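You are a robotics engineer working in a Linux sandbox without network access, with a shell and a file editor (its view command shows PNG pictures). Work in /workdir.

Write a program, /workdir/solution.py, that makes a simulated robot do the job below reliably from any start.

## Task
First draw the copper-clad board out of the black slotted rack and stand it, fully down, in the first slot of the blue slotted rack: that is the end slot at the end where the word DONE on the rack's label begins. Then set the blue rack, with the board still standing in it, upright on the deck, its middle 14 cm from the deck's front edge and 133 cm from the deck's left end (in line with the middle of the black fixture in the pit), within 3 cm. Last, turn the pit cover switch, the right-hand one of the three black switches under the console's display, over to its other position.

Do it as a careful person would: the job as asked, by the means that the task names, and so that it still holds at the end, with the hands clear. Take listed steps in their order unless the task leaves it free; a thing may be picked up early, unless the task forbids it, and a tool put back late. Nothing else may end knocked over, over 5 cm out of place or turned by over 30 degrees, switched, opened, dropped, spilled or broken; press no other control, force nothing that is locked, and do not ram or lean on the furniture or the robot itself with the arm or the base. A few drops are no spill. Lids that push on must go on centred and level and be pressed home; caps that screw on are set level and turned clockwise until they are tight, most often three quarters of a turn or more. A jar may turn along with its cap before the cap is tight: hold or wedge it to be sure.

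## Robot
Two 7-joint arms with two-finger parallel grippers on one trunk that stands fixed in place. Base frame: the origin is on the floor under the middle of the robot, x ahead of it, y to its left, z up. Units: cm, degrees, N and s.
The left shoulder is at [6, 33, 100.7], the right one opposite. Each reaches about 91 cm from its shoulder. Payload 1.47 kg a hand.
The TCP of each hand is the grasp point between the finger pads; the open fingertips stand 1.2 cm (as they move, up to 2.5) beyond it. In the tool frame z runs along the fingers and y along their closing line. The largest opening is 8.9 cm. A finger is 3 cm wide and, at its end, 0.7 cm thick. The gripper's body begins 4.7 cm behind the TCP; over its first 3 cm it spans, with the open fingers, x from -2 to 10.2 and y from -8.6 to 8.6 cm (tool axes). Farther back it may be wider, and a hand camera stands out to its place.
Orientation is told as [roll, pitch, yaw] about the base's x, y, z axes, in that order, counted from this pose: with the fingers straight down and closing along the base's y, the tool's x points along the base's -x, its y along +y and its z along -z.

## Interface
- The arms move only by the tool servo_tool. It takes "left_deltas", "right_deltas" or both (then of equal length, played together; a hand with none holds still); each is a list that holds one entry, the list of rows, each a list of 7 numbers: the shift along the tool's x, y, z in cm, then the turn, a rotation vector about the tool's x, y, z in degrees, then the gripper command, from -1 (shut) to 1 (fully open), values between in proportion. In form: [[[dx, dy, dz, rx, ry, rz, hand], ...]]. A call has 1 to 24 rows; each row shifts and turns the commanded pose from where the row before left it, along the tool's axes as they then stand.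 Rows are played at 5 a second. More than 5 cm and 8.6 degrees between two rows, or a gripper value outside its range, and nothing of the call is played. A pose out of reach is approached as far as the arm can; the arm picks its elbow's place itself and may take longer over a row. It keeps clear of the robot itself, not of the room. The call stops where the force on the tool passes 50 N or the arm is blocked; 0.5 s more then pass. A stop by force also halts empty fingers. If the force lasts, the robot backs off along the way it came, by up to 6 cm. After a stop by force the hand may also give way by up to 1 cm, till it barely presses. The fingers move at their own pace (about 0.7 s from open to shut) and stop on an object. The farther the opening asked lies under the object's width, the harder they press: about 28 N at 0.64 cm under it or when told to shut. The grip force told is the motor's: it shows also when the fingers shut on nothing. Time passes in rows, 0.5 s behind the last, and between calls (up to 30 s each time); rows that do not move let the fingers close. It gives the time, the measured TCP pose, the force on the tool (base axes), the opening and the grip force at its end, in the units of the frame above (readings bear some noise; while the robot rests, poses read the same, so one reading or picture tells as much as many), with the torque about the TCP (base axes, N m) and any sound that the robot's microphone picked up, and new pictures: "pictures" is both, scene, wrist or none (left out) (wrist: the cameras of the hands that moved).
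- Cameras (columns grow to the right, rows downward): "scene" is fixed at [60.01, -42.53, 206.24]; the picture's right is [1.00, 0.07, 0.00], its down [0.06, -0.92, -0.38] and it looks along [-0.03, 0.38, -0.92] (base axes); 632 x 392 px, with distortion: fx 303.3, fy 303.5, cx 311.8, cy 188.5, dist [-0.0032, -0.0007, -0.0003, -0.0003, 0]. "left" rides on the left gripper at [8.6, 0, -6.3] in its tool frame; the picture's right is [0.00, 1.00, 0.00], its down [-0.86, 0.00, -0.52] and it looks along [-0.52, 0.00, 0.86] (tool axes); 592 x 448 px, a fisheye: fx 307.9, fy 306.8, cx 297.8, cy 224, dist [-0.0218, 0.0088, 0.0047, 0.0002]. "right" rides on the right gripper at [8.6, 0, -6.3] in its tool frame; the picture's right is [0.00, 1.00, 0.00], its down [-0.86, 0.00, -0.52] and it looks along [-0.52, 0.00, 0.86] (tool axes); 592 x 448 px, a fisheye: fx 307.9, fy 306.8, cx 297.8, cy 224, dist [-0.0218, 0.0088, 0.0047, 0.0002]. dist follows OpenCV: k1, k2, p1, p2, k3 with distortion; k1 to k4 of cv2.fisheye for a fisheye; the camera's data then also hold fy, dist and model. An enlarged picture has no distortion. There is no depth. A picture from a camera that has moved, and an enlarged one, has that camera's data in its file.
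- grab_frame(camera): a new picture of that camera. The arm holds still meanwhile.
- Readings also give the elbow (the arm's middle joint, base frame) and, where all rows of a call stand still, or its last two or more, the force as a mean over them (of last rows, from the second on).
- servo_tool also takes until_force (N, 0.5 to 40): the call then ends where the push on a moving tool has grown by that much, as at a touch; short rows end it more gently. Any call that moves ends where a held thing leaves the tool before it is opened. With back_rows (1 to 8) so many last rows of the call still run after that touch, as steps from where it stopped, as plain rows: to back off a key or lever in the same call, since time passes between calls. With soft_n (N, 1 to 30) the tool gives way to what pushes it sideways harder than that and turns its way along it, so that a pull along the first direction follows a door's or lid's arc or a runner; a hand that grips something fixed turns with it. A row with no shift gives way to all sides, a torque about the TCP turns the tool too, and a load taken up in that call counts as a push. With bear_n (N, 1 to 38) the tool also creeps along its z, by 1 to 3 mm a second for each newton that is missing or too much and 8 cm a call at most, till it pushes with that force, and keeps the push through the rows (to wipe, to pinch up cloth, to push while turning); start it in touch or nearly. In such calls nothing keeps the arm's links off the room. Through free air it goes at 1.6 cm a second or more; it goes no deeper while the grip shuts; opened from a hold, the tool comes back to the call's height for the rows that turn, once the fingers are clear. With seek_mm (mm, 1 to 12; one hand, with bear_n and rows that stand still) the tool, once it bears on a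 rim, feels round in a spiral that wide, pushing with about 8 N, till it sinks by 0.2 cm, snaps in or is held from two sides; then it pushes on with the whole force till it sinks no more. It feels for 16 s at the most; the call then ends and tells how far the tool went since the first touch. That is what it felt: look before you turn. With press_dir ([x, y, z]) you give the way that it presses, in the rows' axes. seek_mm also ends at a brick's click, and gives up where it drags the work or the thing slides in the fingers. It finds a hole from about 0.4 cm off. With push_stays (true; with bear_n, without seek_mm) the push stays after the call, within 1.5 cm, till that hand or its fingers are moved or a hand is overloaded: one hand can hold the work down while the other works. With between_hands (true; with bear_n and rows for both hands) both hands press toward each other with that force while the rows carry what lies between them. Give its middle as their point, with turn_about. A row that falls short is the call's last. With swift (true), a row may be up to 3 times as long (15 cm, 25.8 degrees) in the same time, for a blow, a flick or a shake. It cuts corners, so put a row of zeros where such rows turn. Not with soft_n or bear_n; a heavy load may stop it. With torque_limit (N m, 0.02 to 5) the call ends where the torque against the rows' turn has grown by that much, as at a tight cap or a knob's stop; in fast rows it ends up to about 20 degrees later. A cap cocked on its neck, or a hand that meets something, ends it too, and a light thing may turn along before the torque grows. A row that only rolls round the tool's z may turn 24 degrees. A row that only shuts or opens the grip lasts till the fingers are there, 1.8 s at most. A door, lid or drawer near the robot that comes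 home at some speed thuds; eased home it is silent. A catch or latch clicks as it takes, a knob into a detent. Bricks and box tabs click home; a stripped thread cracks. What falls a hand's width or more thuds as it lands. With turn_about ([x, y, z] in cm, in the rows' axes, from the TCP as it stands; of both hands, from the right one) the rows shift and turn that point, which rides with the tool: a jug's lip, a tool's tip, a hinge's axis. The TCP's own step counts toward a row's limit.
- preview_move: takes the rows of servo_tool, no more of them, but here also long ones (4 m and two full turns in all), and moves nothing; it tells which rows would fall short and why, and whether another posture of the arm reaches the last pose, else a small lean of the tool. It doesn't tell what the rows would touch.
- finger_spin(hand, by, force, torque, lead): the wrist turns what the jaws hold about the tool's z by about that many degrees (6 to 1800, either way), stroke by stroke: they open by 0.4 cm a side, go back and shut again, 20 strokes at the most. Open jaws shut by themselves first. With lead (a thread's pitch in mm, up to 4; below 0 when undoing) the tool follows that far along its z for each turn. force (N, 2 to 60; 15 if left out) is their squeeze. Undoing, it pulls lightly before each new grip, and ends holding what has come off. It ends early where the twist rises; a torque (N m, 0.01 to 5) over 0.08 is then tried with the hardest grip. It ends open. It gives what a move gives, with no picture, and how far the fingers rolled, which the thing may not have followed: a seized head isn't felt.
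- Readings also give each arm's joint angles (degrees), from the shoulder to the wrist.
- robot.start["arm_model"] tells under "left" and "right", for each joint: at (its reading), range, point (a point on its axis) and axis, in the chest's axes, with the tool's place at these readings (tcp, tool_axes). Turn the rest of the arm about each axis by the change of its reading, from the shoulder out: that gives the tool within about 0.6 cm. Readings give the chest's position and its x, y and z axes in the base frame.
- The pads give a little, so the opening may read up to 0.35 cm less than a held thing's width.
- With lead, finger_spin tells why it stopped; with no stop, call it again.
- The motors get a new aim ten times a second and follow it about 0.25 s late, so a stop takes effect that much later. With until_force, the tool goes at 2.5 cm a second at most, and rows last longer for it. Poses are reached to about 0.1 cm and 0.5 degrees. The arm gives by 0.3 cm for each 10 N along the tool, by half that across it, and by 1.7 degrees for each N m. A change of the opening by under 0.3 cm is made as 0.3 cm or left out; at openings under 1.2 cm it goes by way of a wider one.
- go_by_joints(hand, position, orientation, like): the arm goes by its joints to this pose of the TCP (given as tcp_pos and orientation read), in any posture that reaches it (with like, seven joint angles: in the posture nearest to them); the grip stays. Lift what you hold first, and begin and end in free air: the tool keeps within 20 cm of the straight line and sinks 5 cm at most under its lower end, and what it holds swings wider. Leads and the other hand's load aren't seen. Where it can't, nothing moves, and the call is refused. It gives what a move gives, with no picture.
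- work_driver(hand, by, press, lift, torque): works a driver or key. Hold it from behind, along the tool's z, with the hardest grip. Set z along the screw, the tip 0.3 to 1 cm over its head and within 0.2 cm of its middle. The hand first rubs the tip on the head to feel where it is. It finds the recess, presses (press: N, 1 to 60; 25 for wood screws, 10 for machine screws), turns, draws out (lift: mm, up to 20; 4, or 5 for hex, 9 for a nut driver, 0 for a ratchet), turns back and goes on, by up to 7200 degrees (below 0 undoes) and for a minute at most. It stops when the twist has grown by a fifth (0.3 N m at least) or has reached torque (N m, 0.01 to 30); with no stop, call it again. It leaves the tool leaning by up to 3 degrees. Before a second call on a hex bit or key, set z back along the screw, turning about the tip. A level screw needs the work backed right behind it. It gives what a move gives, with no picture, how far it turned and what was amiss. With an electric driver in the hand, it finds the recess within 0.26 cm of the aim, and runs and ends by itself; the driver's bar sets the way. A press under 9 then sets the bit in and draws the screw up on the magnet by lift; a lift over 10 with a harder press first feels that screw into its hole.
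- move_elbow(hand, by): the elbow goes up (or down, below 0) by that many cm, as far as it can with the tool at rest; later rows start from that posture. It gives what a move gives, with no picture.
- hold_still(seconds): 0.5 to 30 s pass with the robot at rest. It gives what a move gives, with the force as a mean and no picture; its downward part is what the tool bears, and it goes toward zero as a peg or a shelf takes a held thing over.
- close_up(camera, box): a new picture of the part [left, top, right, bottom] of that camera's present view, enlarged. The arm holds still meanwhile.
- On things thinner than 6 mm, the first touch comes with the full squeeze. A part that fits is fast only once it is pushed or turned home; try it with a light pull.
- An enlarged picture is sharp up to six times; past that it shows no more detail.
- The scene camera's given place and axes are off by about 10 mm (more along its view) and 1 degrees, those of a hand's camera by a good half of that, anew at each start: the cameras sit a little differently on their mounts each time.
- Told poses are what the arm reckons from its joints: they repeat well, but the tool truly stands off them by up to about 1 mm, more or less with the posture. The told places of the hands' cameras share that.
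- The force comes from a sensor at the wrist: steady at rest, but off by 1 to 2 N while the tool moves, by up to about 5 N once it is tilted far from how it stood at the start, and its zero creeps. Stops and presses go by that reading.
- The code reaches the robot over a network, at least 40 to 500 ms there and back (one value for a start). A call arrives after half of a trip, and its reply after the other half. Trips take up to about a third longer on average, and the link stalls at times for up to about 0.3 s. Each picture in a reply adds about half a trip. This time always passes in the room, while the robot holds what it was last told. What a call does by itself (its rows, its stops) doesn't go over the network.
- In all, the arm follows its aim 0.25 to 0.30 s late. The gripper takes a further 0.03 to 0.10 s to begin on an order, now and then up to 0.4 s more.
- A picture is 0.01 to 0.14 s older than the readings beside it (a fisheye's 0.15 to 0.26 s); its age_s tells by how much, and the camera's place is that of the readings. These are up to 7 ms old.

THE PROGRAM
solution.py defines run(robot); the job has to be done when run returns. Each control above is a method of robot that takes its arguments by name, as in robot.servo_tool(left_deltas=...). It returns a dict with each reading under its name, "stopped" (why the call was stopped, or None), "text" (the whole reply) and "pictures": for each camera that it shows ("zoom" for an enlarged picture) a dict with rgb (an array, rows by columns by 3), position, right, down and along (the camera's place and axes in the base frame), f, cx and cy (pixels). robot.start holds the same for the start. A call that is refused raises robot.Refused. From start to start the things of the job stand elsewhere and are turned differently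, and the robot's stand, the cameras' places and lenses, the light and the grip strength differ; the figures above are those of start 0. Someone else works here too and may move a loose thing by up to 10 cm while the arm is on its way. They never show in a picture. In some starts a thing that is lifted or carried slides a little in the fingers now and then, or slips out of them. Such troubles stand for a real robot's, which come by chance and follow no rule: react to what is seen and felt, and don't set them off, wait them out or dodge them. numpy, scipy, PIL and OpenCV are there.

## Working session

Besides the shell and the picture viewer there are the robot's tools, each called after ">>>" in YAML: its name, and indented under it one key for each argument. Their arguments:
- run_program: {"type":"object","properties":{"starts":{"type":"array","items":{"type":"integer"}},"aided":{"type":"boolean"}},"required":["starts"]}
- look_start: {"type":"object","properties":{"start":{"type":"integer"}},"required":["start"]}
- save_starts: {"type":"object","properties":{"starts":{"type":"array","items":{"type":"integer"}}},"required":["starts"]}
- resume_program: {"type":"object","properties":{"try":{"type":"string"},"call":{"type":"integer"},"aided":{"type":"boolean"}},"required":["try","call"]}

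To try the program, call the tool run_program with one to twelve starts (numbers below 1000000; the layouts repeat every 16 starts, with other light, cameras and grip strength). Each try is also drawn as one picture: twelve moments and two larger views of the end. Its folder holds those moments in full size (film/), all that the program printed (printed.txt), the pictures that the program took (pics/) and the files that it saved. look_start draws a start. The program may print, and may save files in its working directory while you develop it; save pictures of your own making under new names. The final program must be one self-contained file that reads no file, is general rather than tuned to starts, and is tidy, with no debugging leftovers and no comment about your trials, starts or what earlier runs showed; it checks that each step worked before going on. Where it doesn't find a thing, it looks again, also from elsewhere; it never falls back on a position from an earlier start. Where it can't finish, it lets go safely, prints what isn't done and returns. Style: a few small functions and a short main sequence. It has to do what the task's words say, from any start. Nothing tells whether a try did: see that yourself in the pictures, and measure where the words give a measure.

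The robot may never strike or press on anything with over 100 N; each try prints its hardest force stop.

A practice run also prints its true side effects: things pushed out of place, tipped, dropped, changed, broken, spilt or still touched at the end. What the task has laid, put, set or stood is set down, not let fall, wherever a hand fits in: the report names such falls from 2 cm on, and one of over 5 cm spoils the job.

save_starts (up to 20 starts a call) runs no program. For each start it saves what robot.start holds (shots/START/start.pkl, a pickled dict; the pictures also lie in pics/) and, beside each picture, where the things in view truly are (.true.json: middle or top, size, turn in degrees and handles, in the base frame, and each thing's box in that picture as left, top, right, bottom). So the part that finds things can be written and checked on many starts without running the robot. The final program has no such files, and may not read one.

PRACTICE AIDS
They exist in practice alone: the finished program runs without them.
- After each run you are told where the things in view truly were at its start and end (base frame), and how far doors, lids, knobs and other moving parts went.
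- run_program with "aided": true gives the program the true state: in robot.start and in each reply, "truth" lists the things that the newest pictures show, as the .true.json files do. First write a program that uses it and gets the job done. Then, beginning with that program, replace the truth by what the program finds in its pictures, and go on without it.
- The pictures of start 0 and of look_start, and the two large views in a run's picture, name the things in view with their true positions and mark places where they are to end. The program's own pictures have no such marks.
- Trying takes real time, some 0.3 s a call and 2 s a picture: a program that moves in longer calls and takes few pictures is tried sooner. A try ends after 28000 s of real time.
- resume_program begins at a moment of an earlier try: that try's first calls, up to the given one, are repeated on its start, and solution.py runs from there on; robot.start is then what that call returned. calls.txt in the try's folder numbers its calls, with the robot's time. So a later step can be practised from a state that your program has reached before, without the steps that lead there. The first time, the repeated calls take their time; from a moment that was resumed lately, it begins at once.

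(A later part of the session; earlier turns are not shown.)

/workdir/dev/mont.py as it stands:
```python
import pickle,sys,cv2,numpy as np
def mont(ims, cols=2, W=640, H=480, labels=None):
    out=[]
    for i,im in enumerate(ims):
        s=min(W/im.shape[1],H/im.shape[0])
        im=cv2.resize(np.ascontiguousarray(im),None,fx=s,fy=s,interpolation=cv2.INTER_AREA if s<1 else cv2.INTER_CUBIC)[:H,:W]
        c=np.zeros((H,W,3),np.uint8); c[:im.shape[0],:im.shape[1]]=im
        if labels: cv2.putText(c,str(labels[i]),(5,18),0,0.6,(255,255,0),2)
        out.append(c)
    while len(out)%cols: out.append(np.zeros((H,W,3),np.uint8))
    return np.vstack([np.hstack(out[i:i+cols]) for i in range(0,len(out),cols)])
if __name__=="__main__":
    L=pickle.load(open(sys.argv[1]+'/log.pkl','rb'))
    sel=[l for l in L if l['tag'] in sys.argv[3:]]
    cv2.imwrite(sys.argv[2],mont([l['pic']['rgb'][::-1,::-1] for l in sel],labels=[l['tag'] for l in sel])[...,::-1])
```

>>> run_program:
  starts: [0,2,3,5,7,9,11,12]
  aided: true

```text
start 0: the program ran to its end; ended at 110 s after 66 calls; force stops 0; side effects: none; picture: runs/004_start0/film.png
truly, at the start (base frame, cm): copper-clad board middle [65.0, 23.6, 93.7], turned -90.0 degrees; first slot of the done rack top [60.5, 0.2, 86.7], turned -90.0 degrees; done rack middle [60.5, -7.3, 89.0], turned -90.0 degrees; front deck top [55.0, -30.0, 86.0], turned -90.0 degrees; first cover switch middle [90.7, 5.0, 105.0], turned to 0.0 degrees (shut 0.0, open 60.0); first supply cupboard latch middle [44.3, -5.0, 79.1], turned to 0.0 degrees (shut 0.0, open 90.0)
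truly, at the end (base frame, cm): copper-clad board middle [56.3, -25.9, 93.7], turned -90.0 degrees; first slot of the done rack top [56.2, -25.9, 86.7], turned -90.0 degrees; done rack middle [56.2, -33.4, 89.0], turned -90.0 degrees; front deck top [55.0, -30.0, 86.0], turned -90.0 degrees; first cover switch middle [90.7, 5.0, 105.0], turned to 0.0 degrees (shut 0.0, open 60.0); first vacuum switch middle [90.7, 15.0, 105.0], turned to 0.0 degrees (shut 0.0, open 60.0); first stop button middle [90.0, 4.5, 95.2], slid to 0.0 (shut 0.0, open 0.5); first reset button middle [91.2, 11.0, 95.2], slid to -0.0 (shut 0.0, open 0.4); first start button middle [91.2, 17.0, 95.2], slid to -0.0 (shut 0.0, open 0.4); first pattern switch middle [90.7, 25.0, 105.0], turned to 0.0 degrees (shut 0.0, open 60.0); first mains switch middle [90.7, 25.0, 95.2], turned to 90.0 degrees (shut 0.0, open 90.0); waiting rack middle [65.0, 16.0, 89.0], turned -90.0 degrees; first pit shutter middle [82.0, -49.6, 85.7], slid to 0.0 (shut 20.0, open 0.0); first hood door middle [95.0, -32.6, 105.5], turned to 0.0 degrees (shut 0.0, open 110.0); first chuck fixture middle [82.2, -33.3, 77.8], slid to 0.0 (shut 0.0, open 32.3)
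truly, parts that move: first cover switch turns from 0 (shut) to 60 (open) degrees: 0 at the start, 0 to 0 on the way, 0 at the end; first supply cupboard latch turns from 0 (shut) to 90 (open) degrees: 0 at the start, 0 to 0 on the way, 0 at the end; first filter cupboard latch turns from 0 (shut) to 90 (open) degrees: 0 at the start, 0 to 0 on the way, 0 at the end; first stop button slides from 0 (shut) to 5 (open) mm: 0 at the start, 0 to 0 on the way, 0 at the end; first vacuum switch turns from 0 (shut) to 60 (open) degrees: 0 at the start, 0 to 0 on the way, 0 at the end; first reset button slides from 0 (shut) to 4 (open) mm: -0 at the start, -0 to -0 on the way, -0 at the end; first pattern switch turns from 0 (shut) to 60 (open) degrees: 0 at the start, 0 to 0 on the way, 0 at the end; first start button slides from 0 (shut) to 4 (open) mm: -0 at the start, -0 to -0 on the way, -0 at the end
dy 0.08
rlift t=87.2: slid [ 0.01  0.04 -0.25] [87.1, 93.6]

start 2: the program ran to its end; ended at 108 s after 63 calls; force stops 0; side effects: none; picture: runs/004_start2/film.png
truly, at the start (base frame, cm): copper-clad board middle [60.0, 23.6, 93.7], turned -90.0 degrees; first slot of the done rack top [57.6, -2.7, 86.7], turned -90.0 degrees; done rack middle [57.6, -10.2, 89.0], turned -90.0 degrees; front deck top [50.0, -30.0, 86.0], turned -90.0 degrees; first cover switch middle [85.7, 5.0, 105.0], turned to 0.0 degrees (shut 0.0, open 60.0); waiting rack middle [60.0, 16.0, 89.0], turned -90.0 degrees
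truly, at the end (base frame, cm): copper-clad board middle [51.1, -26.0, 93.7], turned 90.0 degrees; first slot of the done rack top [51.2, -25.9, 86.7], turned -90.0 degrees; done rack middle [51.2, -33.4, 89.0], turned -90.0 degrees; front deck top [50.0, -30.0, 86.0], turned -90.0 degrees; first cover switch middle [85.7, 5.0, 105.0], turned to 0.0 degrees (shut 0.0, open 60.0); first vacuum switch middle [85.7, 15.0, 105.0], turned to 0.0 degrees (shut 0.0, open 60.0); first stop button middle [85.0, 4.5, 95.2], slid to 0.0 (shut 0.0, open 0.5); first reset button middle [86.2, 11.0, 95.2], slid to -0.0 (shut 0.0, open 0.4); first start button middle [86.2, 17.0, 95.2], slid to -0.0 (shut 0.0, open 0.4); first pattern switch middle [85.7, 25.0, 105.0], turned to 0.0 degrees (shut 0.0, open 60.0); first mains switch middle [85.7, 25.0, 95.2], turned to 90.0 degrees (shut 0.0, open 90.0); waiting rack middle [60.0, 16.0, 89.0], turned -90.0 degrees; first pit shutter middle [77.0, -49.6, 85.7], slid to 0.0 (shut 20.0, open 0.0); first hood door middle [90.0, -32.6, 105.5], turned to 0.0 degrees (shut 0.0, open 110.0); first chuck fixture middle [77.2, -33.3, 77.8], slid to 0.0 (shut 0.0, open 32.3)
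truly, parts that move: first cover switch turns from 0 (shut) to 60 (open) degrees: 0 at the start, 0 to 0 on the way, 0 at the end; first filter cupboard latch turns from 0 (shut) to 90 (open) degrees: 0 at the start, 0 to 0 on the way, 0 at the end; first supply cupboard latch turns from 0 (shut) to 90 (open) degrees: 0 at the start, 0 to 0 on the way, 0 at the end; first stop button slides from 0 (shut) to 5 (open) mm: 0 at the start, 0 to 0 on the way, 0 at the end; first vacuum switch turns from 0 (shut) to 60 (open) degrees: 0 at the start, 0 to 0 on the way, 0 at the end; first reset button slides from 0 (shut) to 4 (open) mm: -0 at the start, -0 to -0 on the way, -0 at the end; first start button slides from 0 (shut) to 4 (open) mm: -0 at the start, -0 to -0 on the way, -0 at the end; first pattern switch turns from 0 (shut) to 60 (open) degrees: 0 at the start, 0 to 0 on the way, 0 at the end
dy 0

start 3: the program ran to its end; ended at 121 s after 63 calls; force stops 0; side effects: none; picture: runs/004_start3/film.png
truly, at the start (base frame, cm): copper-clad board middle [60.0, 23.6, 93.7], turned -90.0 degrees; first slot of the done rack top [58.4, 1.2, 86.7], turned -90.0 degrees; done rack middle [58.4, -6.3, 89.0], turned -90.0 degrees; front deck top [50.0, -30.0, 86.0], turned -90.0 degrees; first cover switch middle [85.7, 5.0, 105.0], turned to 0.0 degrees (shut 0.0, open 60.0); waiting rack middle [60.0, 16.0, 89.0], turned -90.0 degrees
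truly, at the end (base frame, cm): copper-clad board middle [51.2, -25.9, 93.7], turned -90.0 degrees; first slot of the done rack top [51.1, -26.0, 86.7], turned -90.0 degrees; done rack middle [51.2, -33.5, 89.0], turned -90.0 degrees; front deck top [50.0, -30.0, 86.0], turned -90.0 degrees; first cover switch middle [85.7, 5.0, 105.0], turned to 0.0 degrees (shut 0.0, open 60.0); first vacuum switch middle [85.7, 15.0, 105.0], turned to 0.0 degrees (shut 0.0, open 60.0); first stop button middle [85.0, 4.5, 95.2], slid to 0.0 (shut 0.0, open 0.5); first reset button middle [86.2, 11.0, 95.2], slid to -0.0 (shut 0.0, open 0.4); first start button middle [86.2, 17.0, 95.2], slid to -0.0 (shut 0.0, open 0.4); first pattern switch middle [85.7, 25.0, 105.0], turned to 0.0 degrees (shut 0.0, open 60.0); first mains switch middle [85.7, 25.0, 95.2], turned to 90.0 degrees (shut 0.0, open 90.0); waiting rack middle [60.0, 16.0, 89.0], turned -90.0 degrees; first pit shutter middle [77.0, -49.6, 85.7], slid to 0.0 (shut 20.0, open 0.0); first hood door middle [90.0, -32.6, 105.5], turned to 0.0 degrees (shut 0.0, open 110.0); first chuck fixture middle [77.2, -33.3, 77.8], slid to 0.0 (shut 0.0, open 32.3)
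truly, parts that move: first cover switch turns from 0 (shut) to 60 (open) degrees: 0 at the start, 0 to 0 on the way, 0 at the end; first filter cupboard latch turns from 0 (shut) to 90 (open) degrees: 0 at the start, 0 to 0 on the way, 0 at the end; first stop button slides from 0 (shut) to 5 (open) mm: 0 at the start, 0 to 0 on the way, 0 at the end; first vacuum switch turns from 0 (shut) to 60 (open) degrees: 0 at the start, 0 to 0 on the way, 0 at the end; first supply cupboard latch turns from 0 (shut) to 90 (open) degrees: 0 at the start, 0 to 0 on the way, 0 at the end; first reset button slides from 0 (shut) to 4 (open) mm: -0 at the start, -0 to -0 on the way, -0 at the end; first start button slides from 0 (shut) to 4 (open) mm: -0 at the start, -0 to -0 on the way, -0 at the end; first pattern switch turns from 0 (shut) to 60 (open) degrees: 0 at the start, 0 to 0 on the way, 0 at the end
dy 0

start 5: the program ran to its end; ended at 96 s after 63 calls; force stops 0; side effects: none; picture: runs/004_start5/film.png
truly, at the start (base frame, cm): copper-clad board middle [55.0, 23.6, 93.7], turned -90.0 degrees; first slot of the done rack top [53.4, 1.1, 86.7], turned -90.0 degrees; done rack middle [53.4, -6.4, 89.0], turned -90.0 degrees; front deck top [45.0, -30.0, 86.0], turned -90.0 degrees; first cover switch middle [80.7, 5.0, 105.0], turned to 0.0 degrees (shut 0.0, open 60.0); waiting rack middle [55.0, 16.0, 89.0], turned -90.0 degrees; first supply cupboard latch middle [34.3, -5.0, 79.1], turned to 0.0 degrees (shut 0.0, open 90.0)
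truly, at the end (base frame, cm): copper-clad board middle [46.1, -24.9, 95.3], turned -11.0 degrees; first slot of the done rack top [46.1, -25.1, 86.7], turned -90.0 degrees; done rack middle [46.1, -32.6, 89.0], turned -90.0 degrees; front deck top [45.0, -30.0, 86.0], turned -90.0 degrees; first cover switch middle [80.7, 5.0, 105.0], turned to 0.0 degrees (shut 0.0, open 60.0); first stop button middle [80.0, 4.5, 95.2], slid to 0.0 (shut 0.0, open 0.5); first vacuum switch middle [80.7, 15.0, 105.0], turned to 0.0 degrees (shut 0.0, open 60.0); first reset button middle [81.2, 11.0, 95.2], slid to -0.0 (shut 0.0, open 0.4); first start button middle [81.2, 17.0, 95.2], slid to -0.0 (shut 0.0, open 0.4); first pattern switch middle [80.7, 25.0, 105.0], turned to 0.0 degrees (shut 0.0, open 60.0); first mains switch middle [80.7, 25.0, 95.2], turned to 90.0 degrees (shut 0.0, open 90.0); waiting rack middle [55.0, 16.0, 89.0], turned -90.0 degrees; first pit shutter middle [72.0, -49.6, 85.7], slid to 0.0 (shut 20.0, open 0.0); first hood door middle [85.0, -32.6, 105.5], turned to 0.0 degrees (shut 0.0, open 110.0); first chuck fixture middle [72.2, -33.3, 77.8], slid to 0.0 (shut 0.0, open 32.3)
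truly, parts that move: first cover switch turns from 0 (shut) to 60 (open) degrees: 0 at the start, 0 to 0 on the way, 0 at the end; first supply cupboard latch turns from 0 (shut) to 90 (open) degrees: 0 at the start, 0 to 0 on the way, 0 at the end; first filter cupboard latch turns from 0 (shut) to 90 (open) degrees: 0 at the start, 0 to 0 on the way, 0 at the end; first stop button slides from 0 (shut) to 5 (open) mm: 0 at the start, 0 to 0 on the way, 0 at the end; first vacuum switch turns from 0 (shut) to 60 (open) degrees: 0 at the start, 0 to 0 on the way, 0 at the end; first reset button slides from 0 (shut) to 4 (open) mm: -0 at the start, -0 to -0 on the way, -0 at the end; first start button slides from 0 (shut) to 4 (open) mm: -0 at the start, -0 to -0 on the way, -0 at the end; first pattern switch turns from 0 (shut) to 60 (open) degrees: 0 at the start, 0 to 0 on the way, 0 at the end
carry1 t=46.8: slid [ 0.08 -0.02 -0.54] [92.7, 107.0]
carry2 t=49.8: slid [ 0.    0.02 -0.56] [92.1, 106.8]
dy 0
rcarry1 t=81.2: slid [ 0.    0.98 -1.78] [86.0, 92.0]

start 7: the program ran to its end; ended at 111 s after 63 calls; force stops 0; side effects: none; picture: runs/004_start7/film.png
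truly, at the start (base frame, cm): copper-clad board middle [60.0, 28.6, 93.7], turned -90.0 degrees; first slot of the done rack top [57.8, 6.1, 86.7], turned -90.0 degrees; done rack middle [57.8, -1.4, 89.0], turned -90.0 degrees; front deck top [50.0, -25.0, 86.0], turned -90.0 degrees; first cover switch middle [85.7, 10.0, 105.0], turned to 0.0 degrees (shut 0.0, open 60.0); first supply cupboard latch middle [39.3, 0.0, 79.1], turned to 0.0 degrees (shut 0.0, open 90.0); waiting rack middle [60.0, 21.0, 89.0], turned -90.0 degrees
truly, at the end (base frame, cm): copper-clad board middle [51.2, -21.0, 93.7], turned -90.0 degrees; first slot of the done rack top [51.2, -21.1, 86.7], turned -90.0 degrees; done rack middle [51.2, -28.6, 89.0], turned -90.0 degrees; front deck top [50.0, -25.0, 86.0], turned -90.0 degrees; first cover switch middle [85.7, 10.0, 105.0], turned to 0.0 degrees (shut 0.0, open 60.0); first vacuum switch middle [85.7, 20.0, 105.0], turned to 0.0 degrees (shut 0.0, open 60.0); first stop button middle [85.0, 9.5, 95.2], slid to 0.0 (shut 0.0, open 0.5); first reset button middle [86.2, 16.0, 95.2], slid to -0.0 (shut 0.0, open 0.4); first start button middle [86.2, 22.0, 95.2], slid to -0.0 (shut 0.0, open 0.4); first pattern switch middle [85.7, 30.0, 105.0], turned to 0.0 degrees (shut 0.0, open 60.0); first mains switch middle [85.7, 30.0, 95.2], turned to 90.0 degrees (shut 0.0, open 90.0); waiting rack middle [60.0, 21.0, 89.0], turned -90.0 degrees; first pit shutter middle [77.0, -44.6, 85.7], slid to 0.0 (shut 20.0, open 0.0); first hood door middle [90.0, -27.6, 105.5], turned to 0.0 degrees (shut 0.0, open 110.0); first chuck fixture middle [77.2, -28.3, 77.8], slid to 0.0 (shut 0.0, open 32.3)
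truly, parts that move: first cover switch turns from 0 (shut) to 60 (open) degrees: 0 at the start, 0 to 0 on the way, 0 at the end; first supply cupboard latch turns from 0 (shut) to 90 (open) degrees: 0 at the start, 0 to 0 on the way, 0 at the end; first filter cupboard latch turns from 0 (shut) to 90 (open) degrees: 0 at the start, 0 to 0 on the way, 0 at the end; first stop button slides from 0 (shut) to 5 (open) mm: 0 at the start, 0 to 0 on the way, 0 at the end; first vacuum switch turns from 0 (shut) to 60 (open) degrees: 0 at the start, 0 to 0 on the way, 0 at the end; first reset button slides from 0 (shut) to 4 (open) mm: -0 at the start, -0 to -0 on the way, -0 at the end; first start button slides from 0 (shut) to 4 (open) mm: -0 at the start, -0 to -0 on the way, -0 at the end; first pattern switch turns from 0 (shut) to 60 (open) degrees: 0 at the start, 0 to 0 on the way, 0 at the end
dy 0

start 9: the program ran to its end; ended at 96 s after 63 calls; force stops 0; side effects: none; picture: runs/004_start9/film.png
truly, at the start (base frame, cm): copper-clad board middle [60.0, 23.6, 93.7], turned -90.0 degrees; first slot of the done rack top [55.4, -0.4, 86.7], turned -90.0 degrees; done rack middle [55.4, -7.9, 89.0], turned -90.0 degrees; front deck top [50.0, -30.0, 86.0], turned -90.0 degrees; first cover switch middle [85.7, 5.0, 105.0], turned to 0.0 degrees (shut 0.0, open 60.0)
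truly, at the end (base frame, cm): copper-clad board middle [51.2, -25.9, 93.7], turned -90.0 degrees; first slot of the done rack top [51.2, -25.9, 86.7], turned -90.0 degrees; done rack middle [51.2, -33.4, 89.0], turned -90.0 degrees; front deck top [50.0, -30.0, 86.0], turned -90.0 degrees; first cover switch middle [85.7, 5.0, 105.0], turned to 0.0 degrees (shut 0.0, open 60.0); first vacuum switch middle [85.7, 15.0, 105.0], turned to 0.0 degrees (shut 0.0, open 60.0); first stop button middle [85.0, 4.5, 95.2], slid to 0.0 (shut 0.0, open 0.5); first reset button middle [86.2, 11.0, 95.2], slid to -0.0 (shut 0.0, open 0.4); first start button middle [86.2, 17.0, 95.2], slid to -0.0 (shut 0.0, open 0.4); first pattern switch middle [85.7, 25.0, 105.0], turned to 0.0 degrees (shut 0.0, open 60.0); first mains switch middle [85.7, 25.0, 95.2], turned to 90.0 degrees (shut 0.0, open 90.0); waiting rack middle [60.0, 16.0, 89.0], turned -90.0 degrees; first pit shutter middle [77.0, -49.6, 85.7], slid to 0.0 (shut 20.0, open 0.0); first hood door middle [90.0, -32.6, 105.5], turned to 0.0 degrees (shut 0.0, open 110.0); first chuck fixture middle [77.2, -33.3, 77.8], slid to 0.0 (shut 0.0, open 32.3)
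truly, parts that move: first cover switch turns from 0 (shut) to 60 (open) degrees: 0 at the start, 0 to 0 on the way, 0 at the end; first filter cupboard latch turns from 0 (shut) to 90 (open) degrees: 0 at the start, 0 to 0 on the way, 0 at the end; first supply cupboard latch turns from 0 (shut) to 90 (open) degrees: 0 at the start, 0 to 0 on the way, 0 at the end; first stop button slides from 0 (shut) to 5 (open) mm: 0 at the start, 0 to 0 on the way, 0 at the end; first vacuum switch turns from 0 (shut) to 60 (open) degrees: 0 at the start, 0 to 0 on the way, 0 at the end; first reset button slides from 0 (shut) to 4 (open) mm: -0 at the start, -0 to -0 on the way, -0 at the end; first start button slides from 0 (shut) to 4 (open) mm: -0 at the start, -0 to -0 on the way, -0 at the end; first chuck fixture slides from 0 (shut) to 323 (open) mm: 0 at the start, 0 to 0 on the way, 0 at the end
dy 0
rlift t=76.8: slid [-0.08  0.04 -0.22] [86.9, 93.4]

start 11: the program ran to its end; ended at 100 s after 63 calls; force stops 0; side effects: none; picture: runs/004_start11/film.png
truly, at the start (base frame, cm): copper-clad board middle [55.0, 18.6, 93.7], turned -90.0 degrees; first slot of the done rack top [52.7, -12.1, 86.7], turned -90.0 degrees; done rack middle [52.7, -19.6, 89.0], turned -90.0 degrees; front deck top [45.0, -35.0, 86.0], turned -90.0 degrees; first cover switch middle [80.7, 0.0, 105.0], turned to 0.0 degrees (shut 0.0, open 60.0); waiting rack middle [55.0, 11.0, 89.0], turned -90.0 degrees; first supply cupboard latch middle [34.3, -10.0, 79.1], turned to 0.0 degrees (shut 0.0, open 90.0)
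truly, at the end (base frame, cm): copper-clad board middle [46.2, -31.1, 93.7], turned 90.0 degrees; first slot of the done rack top [46.1, -30.9, 86.7], turned -90.0 degrees; done rack middle [46.2, -38.4, 89.0], turned -90.0 degrees; front deck top [45.0, -35.0, 86.0], turned -90.0 degrees; first cover switch middle [80.7, 0.0, 105.0], turned to 0.0 degrees (shut 0.0, open 60.0); first stop button middle [80.0, -0.5, 95.2], slid to 0.0 (shut 0.0, open 0.5); first vacuum switch middle [80.7, 10.0, 105.0], turned to 0.0 degrees (shut 0.0, open 60.0); first reset button middle [81.2, 6.0, 95.2], slid to -0.0 (shut 0.0, open 0.4); first start button middle [81.2, 12.0, 95.2], slid to -0.0 (shut 0.0, open 0.4); first pattern switch middle [80.7, 20.0, 105.0], turned to 0.0 degrees (shut 0.0, open 60.0); first mains switch middle [80.7, 20.0, 95.2], turned to 90.0 degrees (shut 0.0, open 90.0); waiting rack middle [55.0, 11.0, 89.0], turned -90.0 degrees; first pit shutter middle [72.0, -54.6, 85.7], slid to 0.0 (shut 20.0, open 0.0); first hood door middle [85.0, -37.6, 105.5], turned to 0.0 degrees (shut 0.0, open 110.0); first chuck fixture middle [72.2, -38.3, 77.8], slid to 0.0 (shut 0.0, open 32.3)
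truly, parts that move: first cover switch turns from 0 (shut) to 60 (open) degrees: 0 at the start, 0 to 0 on the way, 0 at the end; first supply cupboard latch turns from 0 (shut) to 90 (open) degrees: 0 at the start, 0 to 0 on the way, 0 at the end; first filter cupboard latch turns from 0 (shut) to 90 (open) degrees: 0 at the start, 0 to 0 on the way, 0 at the end; first stop button slides from 0 (shut) to 5 (open) mm: 0 at the start, 0 to 0 on the way, 0 at the end; first vacuum switch turns from 0 (shut) to 60 (open) degrees: 0 at the start, 0 to 0 on the way, 0 at the end; first reset button slides from 0 (shut) to 4 (open) mm: -0 at the start, -0 to -0 on the way, -0 at the end; first chuck fixture slides from 0 (shut) to 323 (open) mm: 0 at the start, 0 to 0 on the way, 0 at the end; first hood door turns from 0 (shut) to 110 (open) degrees: 0 at the start, 0 to 0 on the way, 0 at the end
dy 0

start 12: the program ran to its end; ended at 103 s after 63 calls; force stops 0; side effects: none; picture: runs/004_start12/film.png
truly, at the start (base frame, cm): copper-clad board middle [55.0, 28.6, 93.7], turned -90.0 degrees; first slot of the done rack top [51.9, 6.2, 86.7], turned -90.0 degrees; done rack middle [51.9, -1.3, 89.0], turned -90.0 degrees; front deck top [45.0, -25.0, 86.0], turned -90.0 degrees; first cover switch middle [80.7, 10.0, 105.0], turned to 0.0 degrees (shut 0.0, open 60.0); first supply cupboard latch middle [34.3, 0.0, 79.1], turned to 0.0 degrees (shut 0.0, open 90.0)
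truly, at the end (base frame, cm): copper-clad board middle [46.3, -20.9, 93.7], turned -90.0 degrees; first slot of the done rack top [46.2, -21.0, 86.7], turned -90.0 degrees; done rack middle [46.2, -28.5, 89.0], turned -90.0 degrees; front deck top [45.0, -25.0, 86.0], turned -90.0 degrees; first cover switch middle [80.7, 10.0, 105.0], turned to 0.0 degrees (shut 0.0, open 60.0); first vacuum switch middle [80.7, 20.0, 105.0], turned to 0.0 degrees (shut 0.0, open 60.0); first stop button middle [80.0, 9.5, 95.2], slid to 0.0 (shut 0.0, open 0.5); first reset button middle [81.2, 16.0, 95.2], slid to -0.0 (shut 0.0, open 0.4); first start button middle [81.2, 22.0, 95.2], slid to -0.0 (shut 0.0, open 0.4); first pattern switch middle [80.7, 30.0, 105.0], turned to 0.0 degrees (shut 0.0, open 60.0); first mains switch middle [80.7, 30.0, 95.2], turned to 90.0 degrees (shut 0.0, open 90.0); waiting rack middle [55.0, 21.0, 89.0], turned -90.0 degrees; first pit shutter middle [72.0, -44.6, 85.7], slid to 0.0 (shut 20.0, open 0.0); first hood door middle [85.0, -27.6, 105.5], turned to 0.0 degrees (shut 0.0, open 110.0); first chuck fixture middle [72.2, -28.3, 77.8], slid to 0.0 (shut 0.0, open 32.3)
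truly, parts that move: first cover switch turns from 0 (shut) to 60 (open) degrees: 0 at the start, 0 to 0 on the way, 0 at the end; first supply cupboard latch turns from 0 (shut) to 90 (open) degrees: 0 at the start, 0 to 0 on the way, 0 at the end; first filter cupboard latch turns from 0 (shut) to 90 (open) degrees: 0 at the start, 0 to 0 on the way, 0 at the end; first stop button slides from 0 (shut) to 5 (open) mm: 0 at the start, 0 to 0 on the way, 0 at the end; first vacuum switch turns from 0 (shut) to 60 (open) degrees: 0 at the start, 0 to 0 on the way, 0 at the end; first reset button slides from 0 (shut) to 4 (open) mm: -0 at the start, -0 to -0 on the way, -0 at the end; first start button slides from 0 (shut) to 4 (open) mm: -0 at the start, -0 to -0 on the way, -0 at the end; first pattern switch turns from 0 (shut) to 60 (open) degrees: 0 at the start, 0 to 0 on the way, 0 at the end
dy 0
rlift t=81.4: slid [-0.02 -0.05 -0.22] [87.1, 93.7]
```

```bash
cd /workdir; cat > dev/m3.py <<'EOF'
import sys,pickle,cv2
sys.path.insert(0,'/workdir/dev')
from mont import mont
ims=[];lab=[]
for a in sys.argv[2:]:
    r,tags=a.split(':')
    L={l['tag']:l for l in pickle.load(open(f'/workdir/runs/{r}/log.pkl','rb'))}
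    for t in tags.split(','): ims.append(L[t]['pic']['rgb']); lab.append(r[4:]+' '+t)
cv2.imwrite(sys.argv[1],mont(ims,3,444,336,lab)[...,::-1])
EOF
python3 dev/m3.py /tmp/a.png 004_start5:c3,mid,corner,pre,obs0,obs1,obs2,obs3,free,con1,con2,con3z; python3 dev/m3.py /tmp/b.png 004_start9:corner,board,obs1,rpre,rset,con1 004_start0:corner,board,obs2
```

```text
(no output)
```

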